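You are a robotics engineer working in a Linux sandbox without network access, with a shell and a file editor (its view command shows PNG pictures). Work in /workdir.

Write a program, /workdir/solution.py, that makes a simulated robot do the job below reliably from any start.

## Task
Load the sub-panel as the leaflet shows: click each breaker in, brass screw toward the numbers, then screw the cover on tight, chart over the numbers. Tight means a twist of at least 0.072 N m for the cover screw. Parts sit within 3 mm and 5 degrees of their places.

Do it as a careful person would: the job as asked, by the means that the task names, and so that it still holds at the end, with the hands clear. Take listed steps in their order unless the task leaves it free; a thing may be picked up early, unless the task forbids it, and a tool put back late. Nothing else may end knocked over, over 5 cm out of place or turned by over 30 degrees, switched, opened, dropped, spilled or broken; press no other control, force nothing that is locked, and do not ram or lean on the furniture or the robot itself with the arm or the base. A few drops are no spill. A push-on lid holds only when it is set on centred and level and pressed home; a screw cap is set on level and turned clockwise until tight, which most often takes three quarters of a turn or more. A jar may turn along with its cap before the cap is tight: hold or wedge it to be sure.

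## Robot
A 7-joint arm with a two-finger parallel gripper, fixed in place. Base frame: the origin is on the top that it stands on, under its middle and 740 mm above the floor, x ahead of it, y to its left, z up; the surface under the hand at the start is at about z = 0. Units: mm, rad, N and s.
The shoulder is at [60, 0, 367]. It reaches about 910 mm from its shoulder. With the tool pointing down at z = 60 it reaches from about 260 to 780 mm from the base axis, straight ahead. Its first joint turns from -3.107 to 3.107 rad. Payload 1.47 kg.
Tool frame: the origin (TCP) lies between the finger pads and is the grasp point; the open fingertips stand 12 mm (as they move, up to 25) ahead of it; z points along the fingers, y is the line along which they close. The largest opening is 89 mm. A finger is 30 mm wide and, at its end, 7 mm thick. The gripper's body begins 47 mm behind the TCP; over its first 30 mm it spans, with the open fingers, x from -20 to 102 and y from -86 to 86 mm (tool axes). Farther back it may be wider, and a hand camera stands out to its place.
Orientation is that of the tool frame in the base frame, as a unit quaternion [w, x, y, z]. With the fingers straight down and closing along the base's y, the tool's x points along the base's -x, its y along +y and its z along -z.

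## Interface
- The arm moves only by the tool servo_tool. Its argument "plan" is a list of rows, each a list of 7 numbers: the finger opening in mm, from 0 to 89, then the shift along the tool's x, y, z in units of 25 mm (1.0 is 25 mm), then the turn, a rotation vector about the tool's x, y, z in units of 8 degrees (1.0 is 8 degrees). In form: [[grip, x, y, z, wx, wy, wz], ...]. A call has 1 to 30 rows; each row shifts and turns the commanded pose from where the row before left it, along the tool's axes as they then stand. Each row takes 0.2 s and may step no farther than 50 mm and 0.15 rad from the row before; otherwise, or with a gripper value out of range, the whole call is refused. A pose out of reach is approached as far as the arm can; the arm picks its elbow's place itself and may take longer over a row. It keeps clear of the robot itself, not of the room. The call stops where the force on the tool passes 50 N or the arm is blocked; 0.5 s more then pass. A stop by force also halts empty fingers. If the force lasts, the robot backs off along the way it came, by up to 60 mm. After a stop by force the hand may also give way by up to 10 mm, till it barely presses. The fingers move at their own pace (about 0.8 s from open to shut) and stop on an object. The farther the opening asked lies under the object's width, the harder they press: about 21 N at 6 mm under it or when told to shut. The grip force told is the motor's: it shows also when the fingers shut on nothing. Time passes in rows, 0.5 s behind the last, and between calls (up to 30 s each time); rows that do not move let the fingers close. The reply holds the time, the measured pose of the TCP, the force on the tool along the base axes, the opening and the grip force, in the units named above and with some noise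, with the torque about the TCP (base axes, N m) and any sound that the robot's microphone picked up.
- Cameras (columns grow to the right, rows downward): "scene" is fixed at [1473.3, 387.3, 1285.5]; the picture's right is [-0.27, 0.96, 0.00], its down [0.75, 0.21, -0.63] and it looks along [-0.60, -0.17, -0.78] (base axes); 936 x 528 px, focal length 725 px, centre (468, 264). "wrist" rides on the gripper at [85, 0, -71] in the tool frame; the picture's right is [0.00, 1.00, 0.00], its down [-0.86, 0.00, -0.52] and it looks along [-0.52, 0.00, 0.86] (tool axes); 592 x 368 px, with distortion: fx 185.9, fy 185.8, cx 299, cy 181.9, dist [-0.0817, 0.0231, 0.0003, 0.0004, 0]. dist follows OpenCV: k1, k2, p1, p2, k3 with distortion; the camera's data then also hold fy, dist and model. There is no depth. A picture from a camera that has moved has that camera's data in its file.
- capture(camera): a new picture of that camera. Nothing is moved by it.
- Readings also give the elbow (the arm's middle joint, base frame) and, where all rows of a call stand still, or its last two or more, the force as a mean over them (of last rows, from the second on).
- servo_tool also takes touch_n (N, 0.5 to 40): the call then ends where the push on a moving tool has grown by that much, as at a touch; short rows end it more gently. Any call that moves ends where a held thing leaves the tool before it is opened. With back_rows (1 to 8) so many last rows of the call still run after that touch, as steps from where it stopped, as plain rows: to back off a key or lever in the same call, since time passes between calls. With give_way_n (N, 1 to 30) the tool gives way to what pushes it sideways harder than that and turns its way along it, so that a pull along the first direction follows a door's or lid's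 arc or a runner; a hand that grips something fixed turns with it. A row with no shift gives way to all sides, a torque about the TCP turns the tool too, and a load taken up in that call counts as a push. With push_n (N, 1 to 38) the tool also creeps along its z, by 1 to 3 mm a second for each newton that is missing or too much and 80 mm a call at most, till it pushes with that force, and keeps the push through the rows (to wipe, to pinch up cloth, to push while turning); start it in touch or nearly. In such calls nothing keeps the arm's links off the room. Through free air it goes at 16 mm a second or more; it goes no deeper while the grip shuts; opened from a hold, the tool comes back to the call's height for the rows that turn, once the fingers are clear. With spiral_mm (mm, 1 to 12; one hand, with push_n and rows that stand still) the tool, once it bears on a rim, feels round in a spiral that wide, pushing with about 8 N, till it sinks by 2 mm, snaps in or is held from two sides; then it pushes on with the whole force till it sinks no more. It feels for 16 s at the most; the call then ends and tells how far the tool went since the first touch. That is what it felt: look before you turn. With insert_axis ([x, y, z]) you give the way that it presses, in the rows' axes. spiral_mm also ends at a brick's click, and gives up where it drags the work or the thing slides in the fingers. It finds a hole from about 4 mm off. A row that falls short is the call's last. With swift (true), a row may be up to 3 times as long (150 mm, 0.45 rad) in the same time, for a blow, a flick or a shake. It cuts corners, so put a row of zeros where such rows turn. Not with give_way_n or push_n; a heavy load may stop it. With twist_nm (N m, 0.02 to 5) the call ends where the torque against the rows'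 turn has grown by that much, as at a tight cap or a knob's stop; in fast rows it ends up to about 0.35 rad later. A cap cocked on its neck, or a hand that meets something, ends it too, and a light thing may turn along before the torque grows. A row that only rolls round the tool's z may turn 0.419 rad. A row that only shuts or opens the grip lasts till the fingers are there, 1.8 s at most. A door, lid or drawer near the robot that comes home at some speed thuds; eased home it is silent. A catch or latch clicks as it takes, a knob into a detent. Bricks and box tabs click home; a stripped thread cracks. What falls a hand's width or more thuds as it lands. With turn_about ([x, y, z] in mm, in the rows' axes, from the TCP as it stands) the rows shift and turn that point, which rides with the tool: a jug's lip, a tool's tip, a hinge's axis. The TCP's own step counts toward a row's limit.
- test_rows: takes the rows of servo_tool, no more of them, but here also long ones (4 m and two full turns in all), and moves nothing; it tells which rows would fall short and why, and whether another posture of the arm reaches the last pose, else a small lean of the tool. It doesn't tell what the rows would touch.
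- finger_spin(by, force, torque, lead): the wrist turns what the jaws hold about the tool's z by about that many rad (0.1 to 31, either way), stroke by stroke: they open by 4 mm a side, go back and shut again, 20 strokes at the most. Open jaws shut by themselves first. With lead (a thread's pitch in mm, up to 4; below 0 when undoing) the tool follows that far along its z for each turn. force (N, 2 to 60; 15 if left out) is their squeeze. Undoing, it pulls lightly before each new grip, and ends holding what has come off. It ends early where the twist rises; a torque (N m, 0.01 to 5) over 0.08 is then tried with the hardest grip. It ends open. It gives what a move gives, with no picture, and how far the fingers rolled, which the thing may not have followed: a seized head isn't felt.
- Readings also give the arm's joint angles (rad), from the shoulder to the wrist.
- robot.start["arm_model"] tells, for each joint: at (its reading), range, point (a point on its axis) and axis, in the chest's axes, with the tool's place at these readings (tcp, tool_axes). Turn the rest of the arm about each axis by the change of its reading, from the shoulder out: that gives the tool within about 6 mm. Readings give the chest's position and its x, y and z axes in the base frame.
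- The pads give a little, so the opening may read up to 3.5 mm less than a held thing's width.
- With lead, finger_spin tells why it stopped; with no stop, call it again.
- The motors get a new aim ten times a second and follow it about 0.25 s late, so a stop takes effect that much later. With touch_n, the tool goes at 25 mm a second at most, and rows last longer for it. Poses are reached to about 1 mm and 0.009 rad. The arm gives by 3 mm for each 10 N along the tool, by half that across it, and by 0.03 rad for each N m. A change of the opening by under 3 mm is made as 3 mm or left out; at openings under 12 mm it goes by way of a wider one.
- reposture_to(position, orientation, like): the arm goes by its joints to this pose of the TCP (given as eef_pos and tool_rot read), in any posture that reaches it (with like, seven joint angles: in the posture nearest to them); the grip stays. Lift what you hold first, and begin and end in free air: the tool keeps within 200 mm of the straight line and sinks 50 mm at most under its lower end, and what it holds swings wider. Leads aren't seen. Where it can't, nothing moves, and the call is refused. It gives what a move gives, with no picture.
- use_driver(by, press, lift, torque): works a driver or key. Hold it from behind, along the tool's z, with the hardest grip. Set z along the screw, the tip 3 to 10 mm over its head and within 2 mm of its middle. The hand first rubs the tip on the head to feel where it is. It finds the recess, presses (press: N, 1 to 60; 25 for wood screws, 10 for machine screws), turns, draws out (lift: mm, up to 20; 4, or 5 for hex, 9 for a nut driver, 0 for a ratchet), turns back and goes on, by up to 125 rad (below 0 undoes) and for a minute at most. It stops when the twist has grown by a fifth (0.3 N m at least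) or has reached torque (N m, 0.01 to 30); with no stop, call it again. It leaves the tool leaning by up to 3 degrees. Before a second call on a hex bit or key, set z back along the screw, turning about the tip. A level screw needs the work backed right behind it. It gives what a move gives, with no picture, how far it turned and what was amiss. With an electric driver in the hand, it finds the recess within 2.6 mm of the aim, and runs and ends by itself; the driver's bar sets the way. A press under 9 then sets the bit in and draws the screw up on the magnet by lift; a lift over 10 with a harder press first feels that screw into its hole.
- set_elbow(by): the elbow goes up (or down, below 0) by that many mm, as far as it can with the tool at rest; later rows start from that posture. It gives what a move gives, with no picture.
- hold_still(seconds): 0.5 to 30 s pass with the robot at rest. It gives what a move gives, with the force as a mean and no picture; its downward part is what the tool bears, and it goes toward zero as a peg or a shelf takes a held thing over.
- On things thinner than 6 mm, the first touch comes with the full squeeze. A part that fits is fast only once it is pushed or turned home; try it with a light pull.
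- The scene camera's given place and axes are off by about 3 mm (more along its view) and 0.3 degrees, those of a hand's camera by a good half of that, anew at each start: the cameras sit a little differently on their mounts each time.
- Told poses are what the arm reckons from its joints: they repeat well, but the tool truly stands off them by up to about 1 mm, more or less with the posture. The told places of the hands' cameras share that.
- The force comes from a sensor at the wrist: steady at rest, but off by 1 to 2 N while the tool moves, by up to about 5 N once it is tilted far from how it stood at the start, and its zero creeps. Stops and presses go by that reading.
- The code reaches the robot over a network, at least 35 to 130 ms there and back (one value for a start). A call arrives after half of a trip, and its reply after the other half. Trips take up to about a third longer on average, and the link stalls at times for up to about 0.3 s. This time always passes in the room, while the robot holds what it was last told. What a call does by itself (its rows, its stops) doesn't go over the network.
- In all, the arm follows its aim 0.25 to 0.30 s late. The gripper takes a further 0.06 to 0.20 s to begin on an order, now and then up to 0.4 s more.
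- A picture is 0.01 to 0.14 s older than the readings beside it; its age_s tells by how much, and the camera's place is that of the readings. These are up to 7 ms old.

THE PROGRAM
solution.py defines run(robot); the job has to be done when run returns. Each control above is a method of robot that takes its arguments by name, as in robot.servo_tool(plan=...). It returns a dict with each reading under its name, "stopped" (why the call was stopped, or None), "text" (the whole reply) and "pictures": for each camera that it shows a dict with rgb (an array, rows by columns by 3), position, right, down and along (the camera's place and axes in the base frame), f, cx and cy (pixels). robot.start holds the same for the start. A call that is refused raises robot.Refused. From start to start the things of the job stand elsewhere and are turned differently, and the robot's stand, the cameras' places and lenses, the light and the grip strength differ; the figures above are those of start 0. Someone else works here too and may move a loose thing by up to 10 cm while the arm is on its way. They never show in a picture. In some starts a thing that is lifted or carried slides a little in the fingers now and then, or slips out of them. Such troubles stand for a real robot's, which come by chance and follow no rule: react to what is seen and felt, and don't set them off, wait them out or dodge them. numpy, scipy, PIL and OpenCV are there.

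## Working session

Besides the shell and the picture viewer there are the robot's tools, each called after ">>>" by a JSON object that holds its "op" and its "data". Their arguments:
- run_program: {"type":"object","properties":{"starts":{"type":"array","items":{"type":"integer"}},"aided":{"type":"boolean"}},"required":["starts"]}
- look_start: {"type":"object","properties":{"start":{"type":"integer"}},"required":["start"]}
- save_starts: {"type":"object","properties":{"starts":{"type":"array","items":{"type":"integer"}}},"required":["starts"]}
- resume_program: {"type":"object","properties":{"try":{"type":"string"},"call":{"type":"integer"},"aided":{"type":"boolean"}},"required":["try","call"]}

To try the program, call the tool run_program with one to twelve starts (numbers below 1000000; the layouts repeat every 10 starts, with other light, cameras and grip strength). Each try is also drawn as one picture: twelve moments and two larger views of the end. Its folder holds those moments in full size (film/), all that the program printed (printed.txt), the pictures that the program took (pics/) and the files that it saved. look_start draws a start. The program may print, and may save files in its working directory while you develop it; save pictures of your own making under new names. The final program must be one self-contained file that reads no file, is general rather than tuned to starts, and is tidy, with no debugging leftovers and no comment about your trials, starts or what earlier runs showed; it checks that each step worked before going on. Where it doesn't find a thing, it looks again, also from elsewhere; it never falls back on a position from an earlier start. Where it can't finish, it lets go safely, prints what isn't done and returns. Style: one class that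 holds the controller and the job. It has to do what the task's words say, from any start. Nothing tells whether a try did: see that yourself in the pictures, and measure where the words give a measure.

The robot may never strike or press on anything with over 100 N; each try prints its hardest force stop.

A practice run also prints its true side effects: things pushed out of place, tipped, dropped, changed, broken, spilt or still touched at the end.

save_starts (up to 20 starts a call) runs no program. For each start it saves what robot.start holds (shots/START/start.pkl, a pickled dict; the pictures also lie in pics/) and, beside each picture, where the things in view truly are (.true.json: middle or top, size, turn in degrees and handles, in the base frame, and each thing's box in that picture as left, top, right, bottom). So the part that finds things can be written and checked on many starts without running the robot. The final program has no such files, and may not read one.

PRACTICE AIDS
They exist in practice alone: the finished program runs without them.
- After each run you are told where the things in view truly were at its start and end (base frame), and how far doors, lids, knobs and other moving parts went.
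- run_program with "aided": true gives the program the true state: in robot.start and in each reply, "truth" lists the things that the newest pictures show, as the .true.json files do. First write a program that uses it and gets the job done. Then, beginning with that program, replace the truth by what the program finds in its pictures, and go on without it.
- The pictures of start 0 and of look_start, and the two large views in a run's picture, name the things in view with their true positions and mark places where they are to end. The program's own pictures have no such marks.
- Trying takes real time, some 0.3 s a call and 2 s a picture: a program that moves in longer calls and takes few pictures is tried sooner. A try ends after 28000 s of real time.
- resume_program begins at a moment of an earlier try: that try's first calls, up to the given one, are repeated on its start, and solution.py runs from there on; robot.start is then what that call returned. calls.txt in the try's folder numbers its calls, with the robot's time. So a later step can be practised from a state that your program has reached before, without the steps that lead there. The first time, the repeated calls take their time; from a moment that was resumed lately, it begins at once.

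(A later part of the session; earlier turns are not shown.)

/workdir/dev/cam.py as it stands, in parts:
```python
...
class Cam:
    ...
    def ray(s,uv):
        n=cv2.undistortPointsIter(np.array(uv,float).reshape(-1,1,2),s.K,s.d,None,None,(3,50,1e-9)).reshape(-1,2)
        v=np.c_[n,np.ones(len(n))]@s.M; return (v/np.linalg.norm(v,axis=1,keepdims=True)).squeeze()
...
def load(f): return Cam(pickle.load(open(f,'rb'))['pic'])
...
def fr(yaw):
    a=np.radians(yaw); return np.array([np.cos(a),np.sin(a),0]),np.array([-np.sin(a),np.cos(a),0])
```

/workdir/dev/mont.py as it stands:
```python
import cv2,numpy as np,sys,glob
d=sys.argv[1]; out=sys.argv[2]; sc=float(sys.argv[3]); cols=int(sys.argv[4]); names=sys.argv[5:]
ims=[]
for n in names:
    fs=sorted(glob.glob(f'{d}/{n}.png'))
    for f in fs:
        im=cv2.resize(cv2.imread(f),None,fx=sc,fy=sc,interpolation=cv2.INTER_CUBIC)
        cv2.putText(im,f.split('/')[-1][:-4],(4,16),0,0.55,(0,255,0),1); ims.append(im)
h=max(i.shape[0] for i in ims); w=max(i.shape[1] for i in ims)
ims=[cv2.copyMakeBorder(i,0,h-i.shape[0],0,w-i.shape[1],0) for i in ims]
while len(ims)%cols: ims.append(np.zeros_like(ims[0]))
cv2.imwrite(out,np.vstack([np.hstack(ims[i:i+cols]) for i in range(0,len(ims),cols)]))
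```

View /workdir/v/a.png

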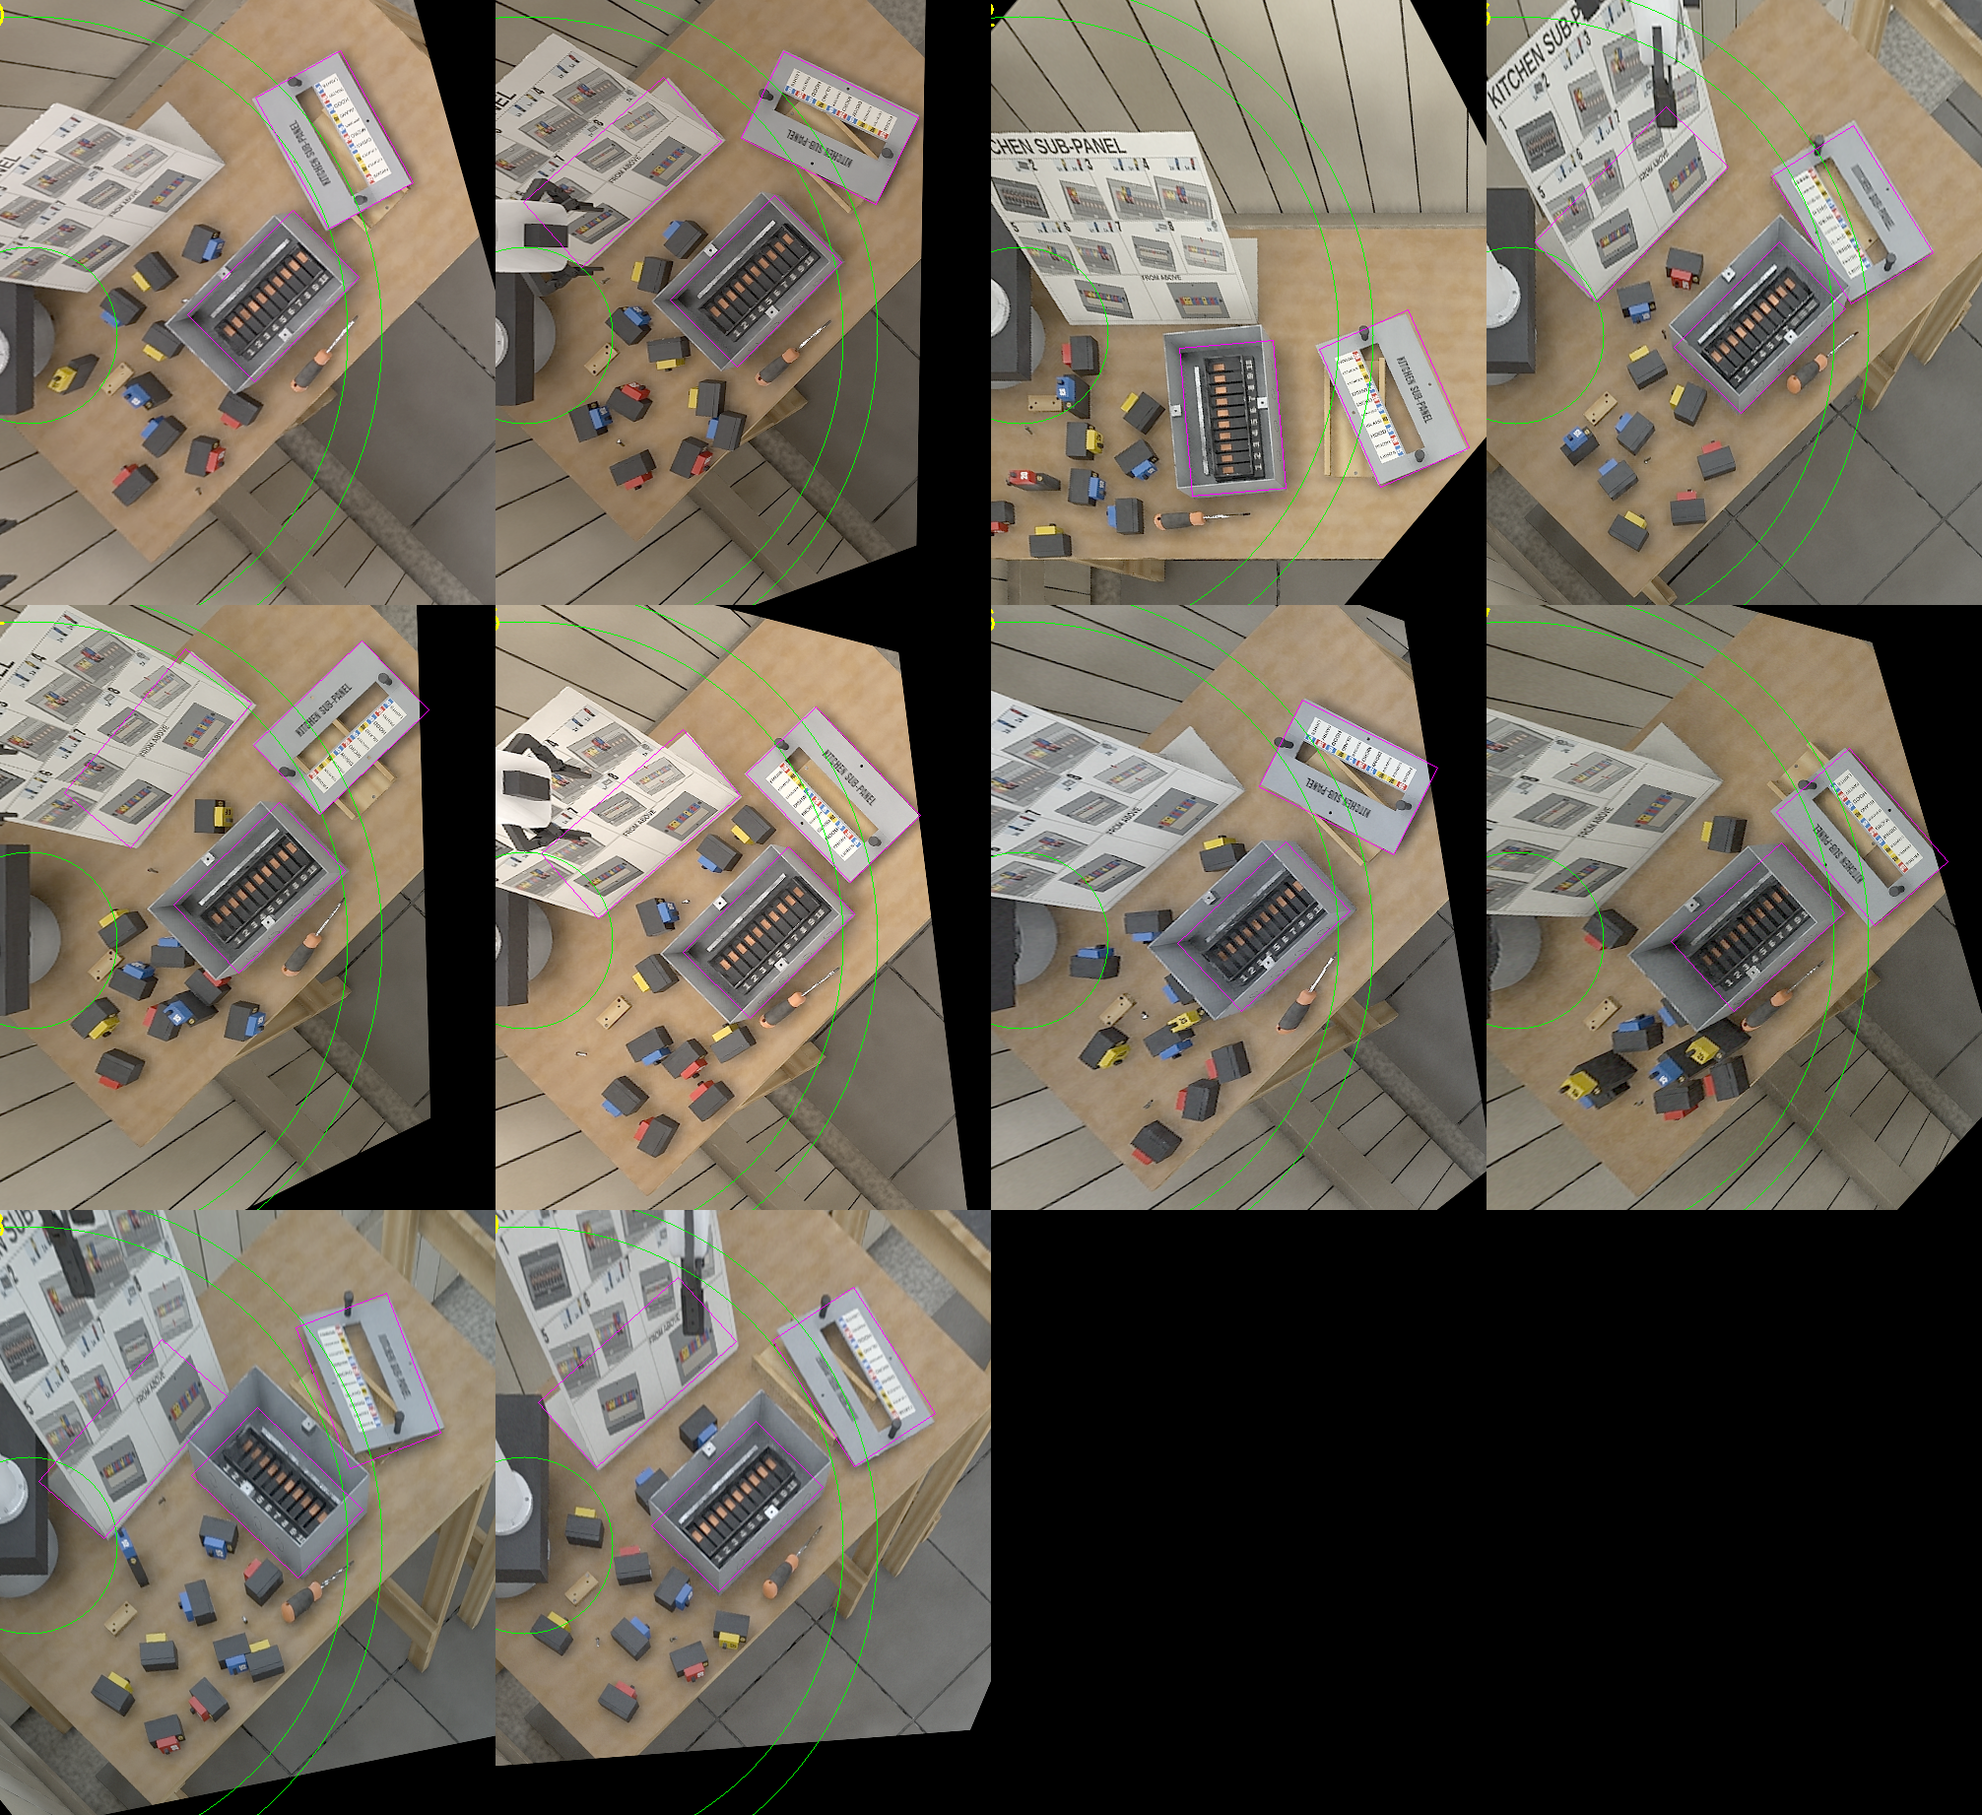

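```bash
cd /workdir && for r in 005_start0 006_start4 007_start0 007_start5; do echo == $r; sed -n '/^def run/,$p' runs/$r/solution.py | cut -c1-220; done | head -90; python dev/mont.py runs/004_start0 v/a.png 1.5 2 cov0 cov1 cov2; grep -o '"name": "sub-panel cover[^}]*' shots/0/pics/000_scene.true.json
```

```text
== 005_start0
def run(robot):
    b=B(robot); r=np.radians
    o=goto(b,[450,-100,300],down(r(90))); print(o['text'])
    print(b.k.fk(b.q)[0]-b.p)
    for i in range(3):
        b.take(robot.servo_tool(plan=[[89,0,0,0,0,0,0]])); print('zero',b.p,b.o['tool_rot'],b.o['t'])
    for i in range(4):
        b.move([450,-100,300],down(r(90)))
    for d in (0.2,0.2,0.2,0.5,0.5,-0.2,-0.2,-0.5,-1,1):
        p=b.p.copy(); b.take(robot.servo_tool(plan=[[89,d/25,0,0,0,0,0]])); print('step',d,b.R.T@(b.p-p))
    for i in range(3):
        b.take(robot.hold_still(seconds=0.5)); print('still',b.p,b.o['tool_rot'],b.o['ft_force'],b.o['torque'])
    sc=robot.start['pictures']['scene']
    # outline seen by scene camera
    c=np.array(sc['position'])+np.array(sc['along'])*900
    p=np.array([700,150,500.])
    for nm,R in (('g0',down(r(105))),('g1',down(r(195))),('g2',down(r(105))@rv([1,0,0],r(50))),('g3',down(r(195))@rv([0,1,0],r(50)))):
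        try:
            goto(b,[650,150,330],R); b.snap(nm,'scene')
            if nm in('g3','g1'):
                for g in (45,0):
                    b.setgrip(g); b.snap(nm+'_%d'%g,'scene')
                b.setgrip(89)
        except robot.Refused as e: print('refused',e)
    goto(b,[560,330,200],down(r(-45)))
    for g in (89,75,60,45,30,20,9,0):
        b.setgrip(g); b.move([560,330,40],down(r(-45)))
        b.move([560,330,5],step=2,touch_n=3); print('TOUCH',g,b.o['opening'],b.p,b.o['ft_force']); print(b.o['text'][:200])
        b.move([560,330,40]); b.snap('f%d'%g)
== 006_start4
def run(robot):
    b=B(robot); r=np.radians
    k=np.array([756-149*np.cos(r(44)),476-149*np.sin(r(44)),18])
    for i,(yaw,h) in enumerate([(134,0.7),(224,0.7),(134,10)]):
        R=down(r(yaw))
        goto(b,[600,300,150],R); b.move(k+[0,0,70],R,grip=45); b.snap(f'k{i}')
        b.move(k+[0,0,25.2+h],step=10); b.still(1); b.setgrip(0); b.still(1)
        for dz in (5,15,40,80):
            b.move(k+[0,0,25.2+h+dz],step=5); b.still(1)
            if dz>=40: print(tr(b.snap(f'c{i}_{dz}','scene'),'l cover'))
        b.move(k+[0,0,25.2+h],step=5); b.setgrip(45); b.move(k+[0,0,100]); o=b.snap(f'e{i}','scene'); t=tr(o,'l cover')[0]; print(t)
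        k=np.array([t[0][0]-149*np.cos(r(t[1])),t[0][1]-149*np.sin(r(t[1])),18])
== 007_start0
def run(robot):
    b=B(robot); r=np.radians
    if abs(robot.start['truth'][0]['centre'][1]-89)<3: brk(b,r)
    else: cov(b,r)
def brk(b,r):
    R=down(r(43+180)); c=np.array([343,-111,0.]); ex,ey=fr(43)
    goto(b,c+Z*160,R); b.snap('up0'); b.move(c+Z*110+ex*4,grip=58); b.snap('up1')
    b.move(c+ex*4+Z*(46.5+3+24),step=10); b.setgrip(0); b.still(); b.snap('up2')
    b.move(c+ex*4+Z*160); b.still(1); b.snap('up3')
    ex,ey=fr(45); s=np.array([604.6,88.8,0])+ex*(25.6*(3-4.5)+4); R=down(r(225))
    b.move(s+Z*160,R); b.snap('in0'); b.move(s+Z*115); b.snap('in1')
    b.move(s+Z*80,step=2,touch_n=3); b.snap('in2')
    o=b.move(b.cp,push_n=20,spiral_mm=3); print(o['text']); b.still(); b.snap('in3')
    b.move(b.cp+Z*3,step=1,touch_n=6); b.still()
    b.setgrip(58); b.move(b.cp+Z*50); print(tr(b.snap('in4'),'fifteen'))
    # stand a lying one up
    c=np.array([294,-316,0.]); u=np.array([-np.cos(r(46)),np.sin(r(46)),0]); a=r(45)
    t=c+u*(58.1-36.5)+Z*12.6; zt=-(u*np.sin(a)+Z*np.cos(a)); xt=-u*np.cos(a)+Z*np.sin(a); R=np.c_[xt,np.cross(zt,xt),zt]
    p=t-zt*23.8
    b.move(b.cp+Z*80); goto(b,p+Z*130,R); b.move(p-zt*40); b.snap('l0'); b.move(p,step=10); b.setgrip(0); b.snap('l1'); b.move(p+Z*100); b.still(); b.snap('l2')
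    Q=rv(np.cross(u,Z),np.pi/2); R2=Q@R; p2=c+Q@(p-(c-u*36.5+Z*12.5))
    b.move(p2+Z*50,R2); b.snap('l3'); b.snap('l3s','scene'); b.move(p2-Z*5,step=2,touch_n=3); b.setgrip(58); b.move(b.cp-R2[:,2]*40); print(tr(b.snap('l4'),'twenty'))
def cov(b,r):
    c=np.array([749,326,18.]); ex,ey=fr(-46); R=down(r(-46))
    goto(b,c-ey*100+Z*130,R); b.snap('c0')
    g=c-ey*65
    b.move(g+Z*60); b.snap('c1'); b.move(g+Z*20); b.snap('c2')
    b.move(g+Z*(12.2-8),step=2,touch_n=3); b.snap('c3'); b.setgrip(60); b.still()
    for dz in (10,30,80):
        b.move(g+Z*(4+dz),step=8); b.still(1); print(tr(b.snap(f'cs{dz}','scene'),'l cover'))
    b.snap('c4'); b.still(10); print(tr(b.snap(f'cs99','scene'),'l cover'))
    b.move(g+Z*120); ex,ey=fr(45); c=np.array([605,18,68.]); g=c-ey*65; R=down(r(45))
    b.move(g+Z*60,R,step=20,ang=0.1); b.still(); b.snap('c5'); print(tr(b.snap(f'cs100','scene'),'l cover'))
    b.move(g,step=2,touch_n=8); b.setgrip(89); b.move(b.cp+Z*60); b.snap('c6'); print(tr(b.snap(f'cs101','scene'),'l cover'))
    # inner grip
    b.move(c+Z*60,grip=15); b.move(c+Z*(25-9),step=5,touch_n=5); b.setgrip(50); b.still(); b.snap('c7')
    for dz in (10,30):
        b.move(c+Z*(16+dz),step=8); b.still(1); print(tr(b.snap(f'ci{dz}','scene'),'l cover'))
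    b.move(c+Z*16,step=4); b.setgrip(15); b.move(c+Z*100); b.snap('c8')
    for i,(d,yaw) in enumerate([(ey*93,135),(-ey*93,135),(ex*149,45),(-ex*149,45),(ex*128,135),(-ex*128,135)]):
        b.move(b.cp*[1,1,0]+Z*170,grip=89); p,R=b.view(c+d,150,r(yaw),r(10)); goto(b,p+Z*40,R); b.move(p); b.snap(f'h{i}')
== 007_start5
def run(robot):
    b=B(robot); r=np.radians
    if abs(robot.start['truth'][0]['centre'][1]-89)<3: brk(b,r)
    else: cov(b,r)
"name": "sub-panel cover", "centre": [741.0, 437.0, 29.0], "size": [336.0, 216.0, 26.0], "yaw": 119.0, "tilt": 0, "foot_top_z": [16.0, 42.0], "box": [497, 333, 696, 465]
```

View /workdir/v/a.png

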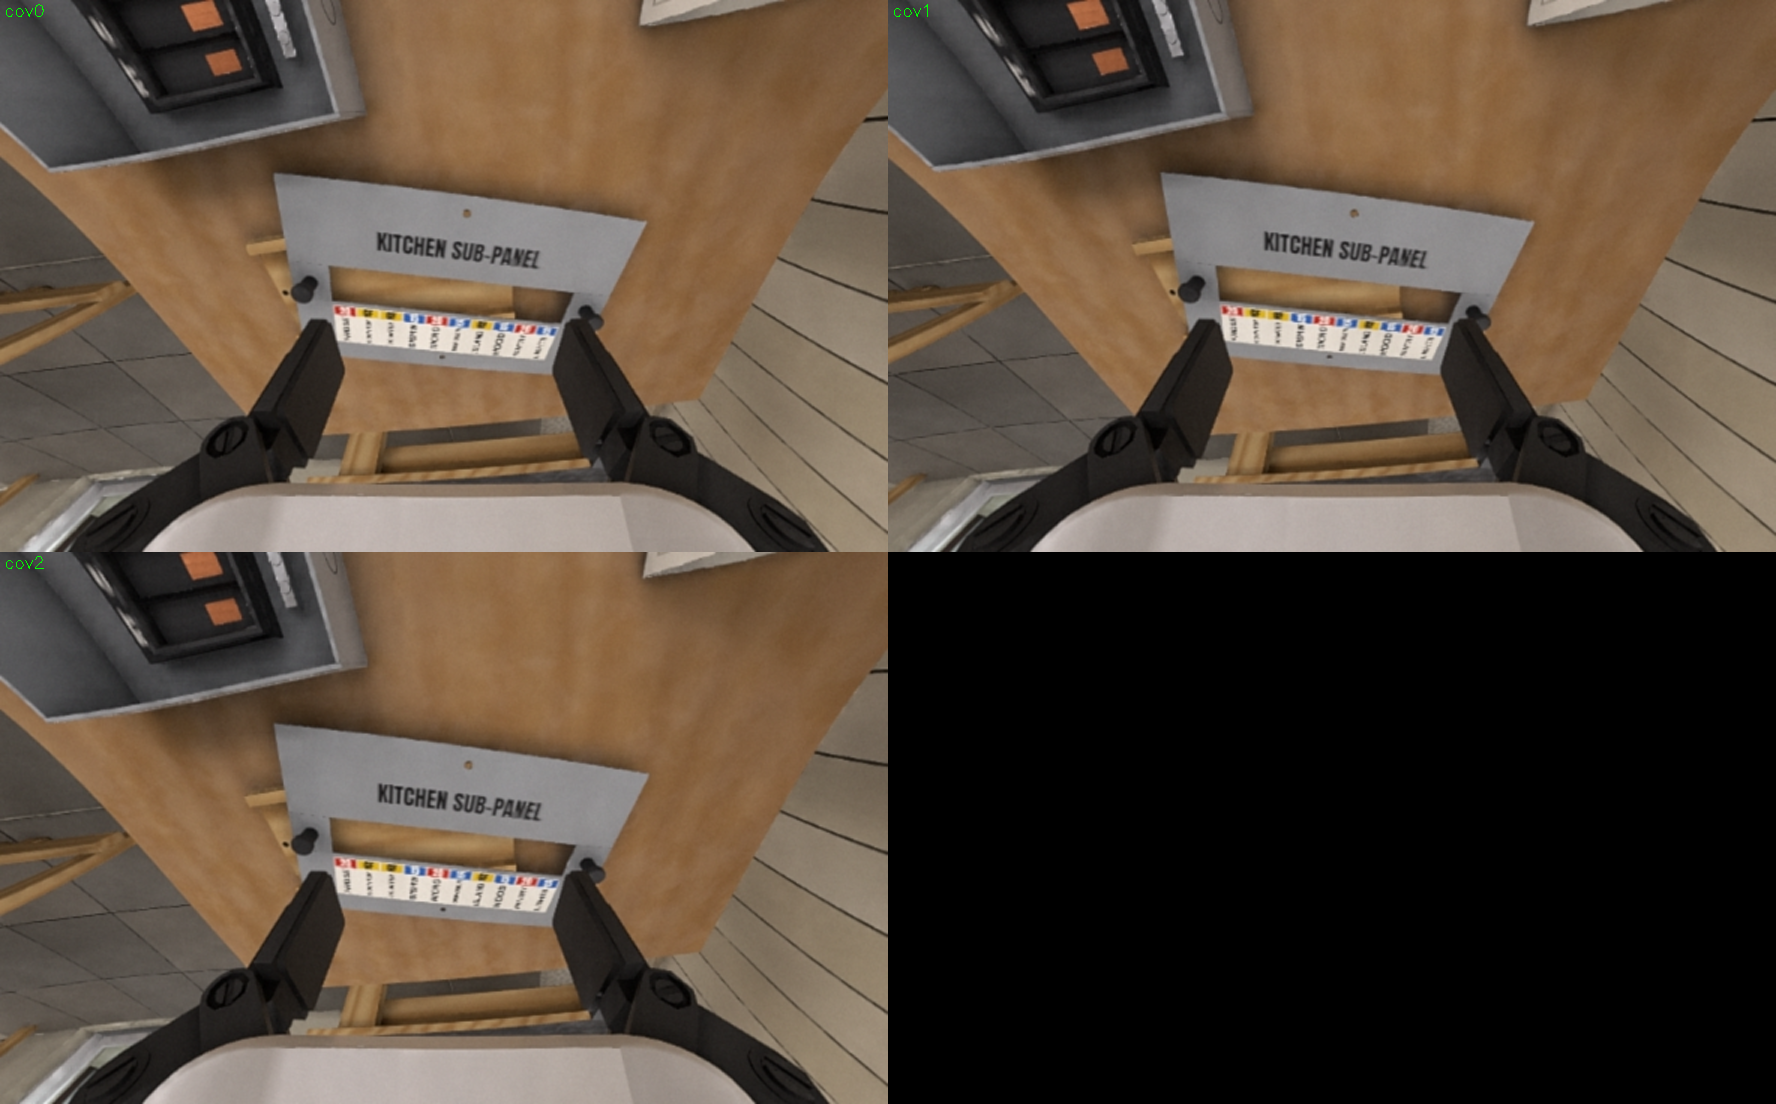

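```bash
cd /workdir && ls runs/015_start0/pics | head; cat runs/015_start0/pics/$(ls runs/015_start0/pics | grep json | tail -1); echo; python - <<'EOF'
import pickle,numpy as np,json,glob
for s in range(20):
    st=pickle.load(open(f'shots/{s}/start.pkl','rb'))
    lf=[t for f in glob.glob(f'shots/{s}/pics/*.true.json') for t in json.load(open(f))['things'] if t['name']=='leaflet']
    w=st['pictures']['wrist']
    print(s,st['chest position'],st['eef_pos'],st['tool_rot'],round(w['f'],1),w['cx'],w['cy'],w['dist'][:2],w['rgb'].shape,[(t['centre'],t['yaw']) for t in lf[:1]])
print(w.keys())
EOF
python - <<'EOF'
import cv2,numpy as np
a=cv2.imread('/workdir/shots/9/pics/000_scene.png')[0:330,60:560]; b=cv2.imread('/workdir/shots/0/pics/000_scene.png')[0:330,300:800]
cv2.imwrite('/workdir/v/a.png',cv2.resize(np.hstack([a,b]),None,fx=2,fy=2,interpolation=cv2.INTER_CUBIC))
EOF
```

```text
103_wrist.json
103_wrist.png
107_wrist.json
107_wrist.png
109_wrist.json
109_wrist.png
111_wrist.json
111_wrist.png
115_wrist.json
115_wrist.png
{"position": [652.5, 194.1, 268.0], "right": [0.3445, -0.9388, 0.0028], "down": [-0.4584, -0.1656, 0.8732], "along": [-0.8193, -0.3021, -0.4873], "f": 185.9, "cx": 299.0, "cy": 181.9, "fy": 185.8, "dist": [-0.0817, 0.0231, 0.0003, 0.0004, 0], "model": "radial", "age_s": 0.038}
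0 [-0.1, -0.0, 367.0] [315.5, -293.4, 280.9] [0.0, 0.0, 1.0, 0.0] 185.9 299.0 181.9 [-0.0817  0.0231] (368, 592, 3) []
1 [-0.1, -0.0, 367.0] [479.8, 201.7, 289.1] [0.0, 0.0, 1.0, 0.0] 185.9 299.0 181.9 [-0.0817  0.0231] (368, 592, 3) [([278.0, 366.0, 133.0], 42.0)]
2 [0.1, -0.1, 367.2] [61.2, -464.1, 301.9] [-0.001, 0.0, 1.0, 0.001] 185.9 299.0 181.9 [-0.0817  0.0231] (368, 592, 3) []
3 [0.1, 0.0, 367.1] [444.7, 128.5, 316.0] [0.0, 0.0, 1.0, 0.0] 185.9 299.0 181.9 [-0.0817  0.0231] (368, 592, 3) [([319.0, 293.0, 133.0], 46.0)]
4 [-0.0, 0.1, 367.0] [434.6, 310.3, 305.4] [0.0, 0.0, 1.0, 0.0] 185.9 299.0 181.9 [-0.0817  0.0231] (368, 592, 3) [([347.0, 430.0, 133.0], 50.0)]
5 [-0.0, -0.1, 367.0] [479.1, 235.8, 287.3] [0.0, 0.0, 1.0, 0.0] 185.9 299.0 181.9 [-0.0817  0.0231] (368, 592, 3) [([318.0, 260.0, 133.0], 41.0)]
6 [-0.2, 0.0, 366.9] [203.9, -379.8, 337.0] [0.0, 0.0, 1.0, 0.0] 185.9 299.0 181.9 [-0.0817  0.0231] (368, 592, 3) []
7 [-0.0, 0.0, 366.9] [402.4, -298.2, 296.6] [0.0, 0.0, 1.0, 0.0] 185.9 299.0 181.9 [-0.0817  0.0231] (368, 592, 3) []
8 [-0.3, 0.1, 367.1] [391.1, 8.7, 350.3] [-0.001, 0.001, 1.0, 0.0] 185.9 299.0 181.9 [-0.0817  0.0231] (368, 592, 3) [([291.0, 239.0, 133.0], 49.0)]
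9 [0.1, -0.2, 367.1] [450.0, 109.2, 298.1] [0.0, 0.0, 1.0, 0.0] 185.9 299.0 181.9 [-0.0817  0.0231] (368, 592, 3) [([311.0, 388.0, 133.0], 42.0)]
10 [-0.0, -0.0, 366.9] [461.8, -31.4, 271.3] [0.0, 0.0, 1.0, 0.0] 185.9 299.0 181.9 [-0.0817  0.0231] (368, 592, 3) [([277.0, 314.0, 133.0], 43.0)]
11 [-0.0, -0.1, 366.9] [335.4, 258.5, 248.2] [0.001, -0.001, 1.0, 0.001] 185.9 299.0 181.9 [-0.0817  0.0231] (368, 592, 3) [([278.0, 366.0, 133.0], 42.0)]
12 [0.0, -0.0, 367.1] [292.1, -417.7, 291.7] [-0.001, 0.0, 1.0, 0.0] 185.9 299.0 181.9 [-0.0817  0.0231] (368, 592, 3) []
13 [-0.0, -0.1, 366.9] [216.1, -313.4, 263.5] [0.0, 0.0, 1.0, 0.0] 185.9 299.0 181.9 [-0.0817  0.0231] (368, 592, 3) []
14 [0.1, 0.0, 367.0] [386.6, 127.7, 247.2] [0.0, 0.0, 1.0, 0.0] 185.9 299.0 181.9 [-0.0817  0.0231] (368, 592, 3) [([347.0, 430.0, 133.0], 50.0)]
15 [0.1, -0.1, 367.0] [444.5, 129.3, 312.9] [0.0, -0.001, 1.0, 0.0] 185.9 299.0 181.9 [-0.0817  0.0231] (368, 592, 3) [([318.0, 260.0, 133.0], 41.0)]
16 [-0.0, -0.2, 367.1] [416.5, -321.2, 348.1] [0.0, -0.001, 1.0, 0.0] 185.9 299.0 181.9 [-0.0817  0.0231] (368, 592, 3) []
17 [0.1, 0.1, 367.0] [403.5, -318.0, 328.4] [0.0, 0.0, 1.0, 0.0] 185.9 299.0 181.9 [-0.0817  0.0231] (368, 592, 3) []
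18 [-0.0, -0.1, 367.0] [450.7, 107.7, 330.3] [0.002, 0.0, 1.0, -0.001] 185.9 299.0 181.9 [-0.0817  0.0231] (368, 592, 3) [([291.0, 239.0, 133.0], 49.0)]
19 [-0.1, 0.0, 367.3] [462.5, 20.0, 262.5] [0.0, 0.0, 1.0, 0.0] 185.9 299.0 181.9 [-0.0817  0.0231] (368, 592, 3) [([311.0, 388.0, 133.0], 42.0)]
dict_keys(['position', 'right', 'down', 'along', 'f', 'cx', 'cy', 'fy', 'dist', 'model', 'age_s', 'rgb'])
```

View /workdir/v/a.png

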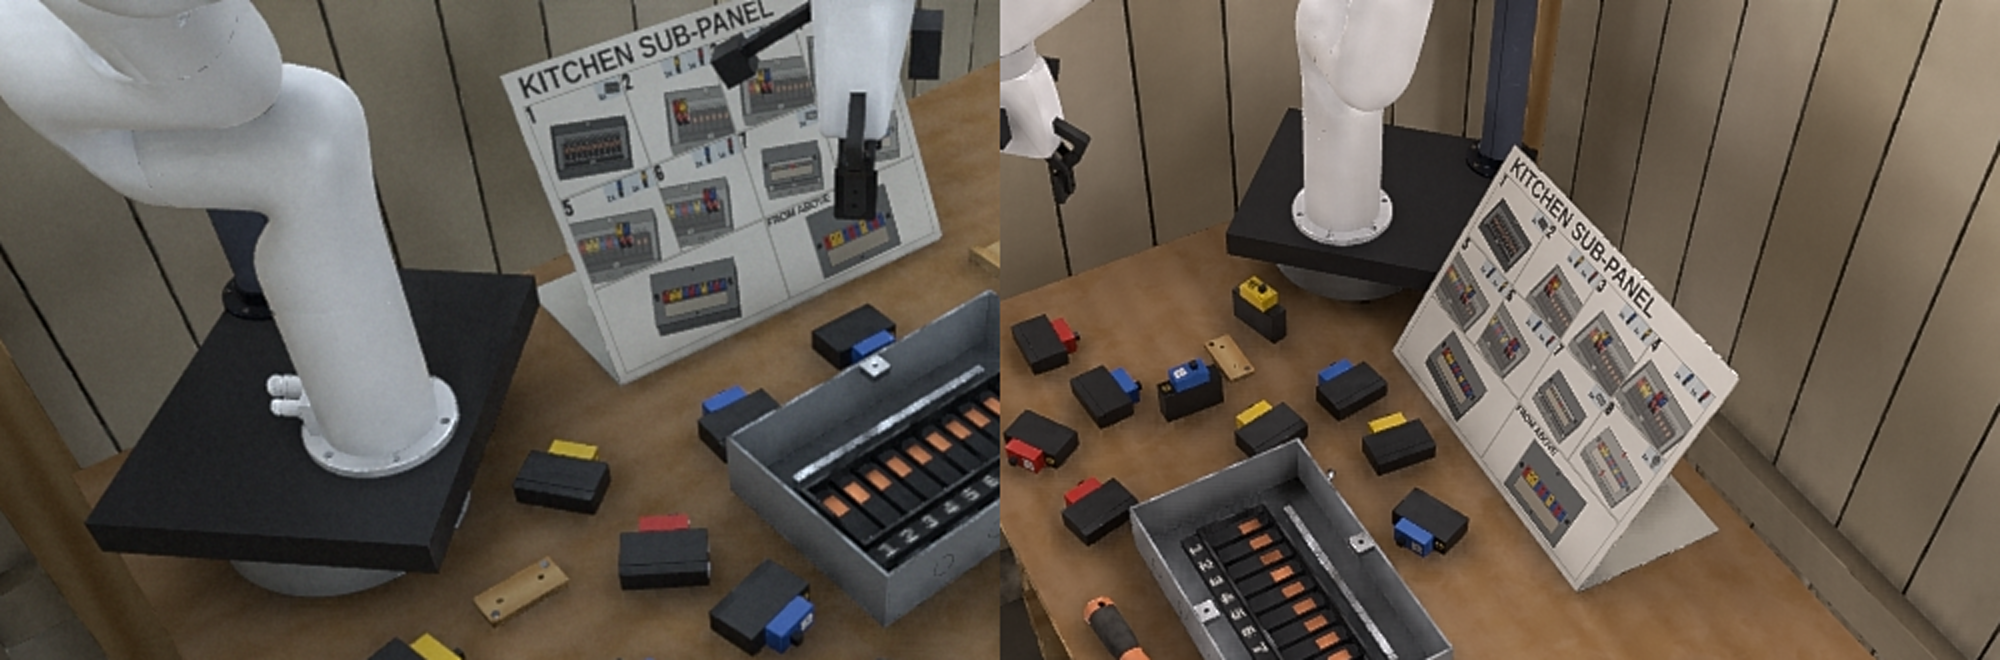

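```bash
cd /workdir && python - <<'EOF'
import sys; sys.path.insert(0,'dev')
from cam import *
def C(s): return Cam(pickle.load(open(f'shots/{s}/start.pkl','rb'))['pictures']['scene'])
def at(c,u,v,z):
    d=c.ray([u,v]); return (c.p+d*(z-c.p[2])/d[2]).round(0)
c=C(9); f=lambda u,v:(u/2+60,v/2)
print('plate9',[at(c,*f(u,v),100) for u,v in ((88,523),(430,548),(534,276))], 'bottom',[at(c,*f(438,572),z) for z in (60,70,75)])
print('leaf9',[at(c,*f(u,v),z) for u,v,z in ((621,384,0),(943,240,0),(500,77,265),(538,303,0))])
ex,ey=fr(42); print([((at(c,*f(u,v),z)-[311,388,0])@np.c_[ex,ey]).round() for u,v,z in ((621,384,0),(943,240,0),(500,77,265),(538,303,0))])
c=C(0); f=lambda u,v:((u-1000)/2+300,v/2)
print('plate0',[at(c,*f(u,v),100) for u,v in ((1227,235),(1290,111))],'post',at(c,*f(1497,160),100))
ex,ey=fr(43); print([((at(c,*f(u,v),z)-[277,314,0])@np.c_[ex,ey]).round() for u,v,z in ((1394,352,0),(1578,590,0),(1517,145,265),(1739,378,265),(1718,530,0))])
print(pickle.load(open('shots/0/start.pkl','rb'))['text'][:900])
EOF
```

```text
plate9 [array([-135., -125.,  100.]), array([ 140., -131.,  100.]), array([140., 217., 100.])] bottom [array([ 134., -122.,   60.]), array([ 139., -130.,   70.]), array([ 141., -134.,   75.])]
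leaf9 [array([219., 181.,   0.]), array([538., 451.,   0.]), array([121., 287., 265.]), array([107., 303.,   0.])]
[array([-207.,  -92.]), array([ 211., -105.]), array([-209.,   52.]), array([-208.,   73.])]
plate0 [array([ 135., -131.,  100.]), array([-136., -131.,  100.])] post [-106.  164.  100.]
[array([-218.,  -91.]), array([203., -90.]), array([-214.,   59.]), array([206.,  55.]), array([205.,  98.])]
t: 0.0
eef_pos: [315.5, -293.4, 280.9]
tool_rot: [0.0, 0.0, 1.0, 0.0]
ft_force: [0.0, 0.0, 0.0]
torque: [0.0, 0.0, 0.0]
opening: 89.0
grasp_force: 0.1
joint angles: [-0.951, -0.213, 0.093, 2.405, 0.024, 0.949, 2.267]
elbow: [58.0, 12.1, 663.9]
chest position: [-0.1, -0.0, 367.0]
chest axes: [[1.0, 0.0002, 0.0], [-0.0002, 1.0, 0.0], [0.0, 0.0, 1.0]]
```

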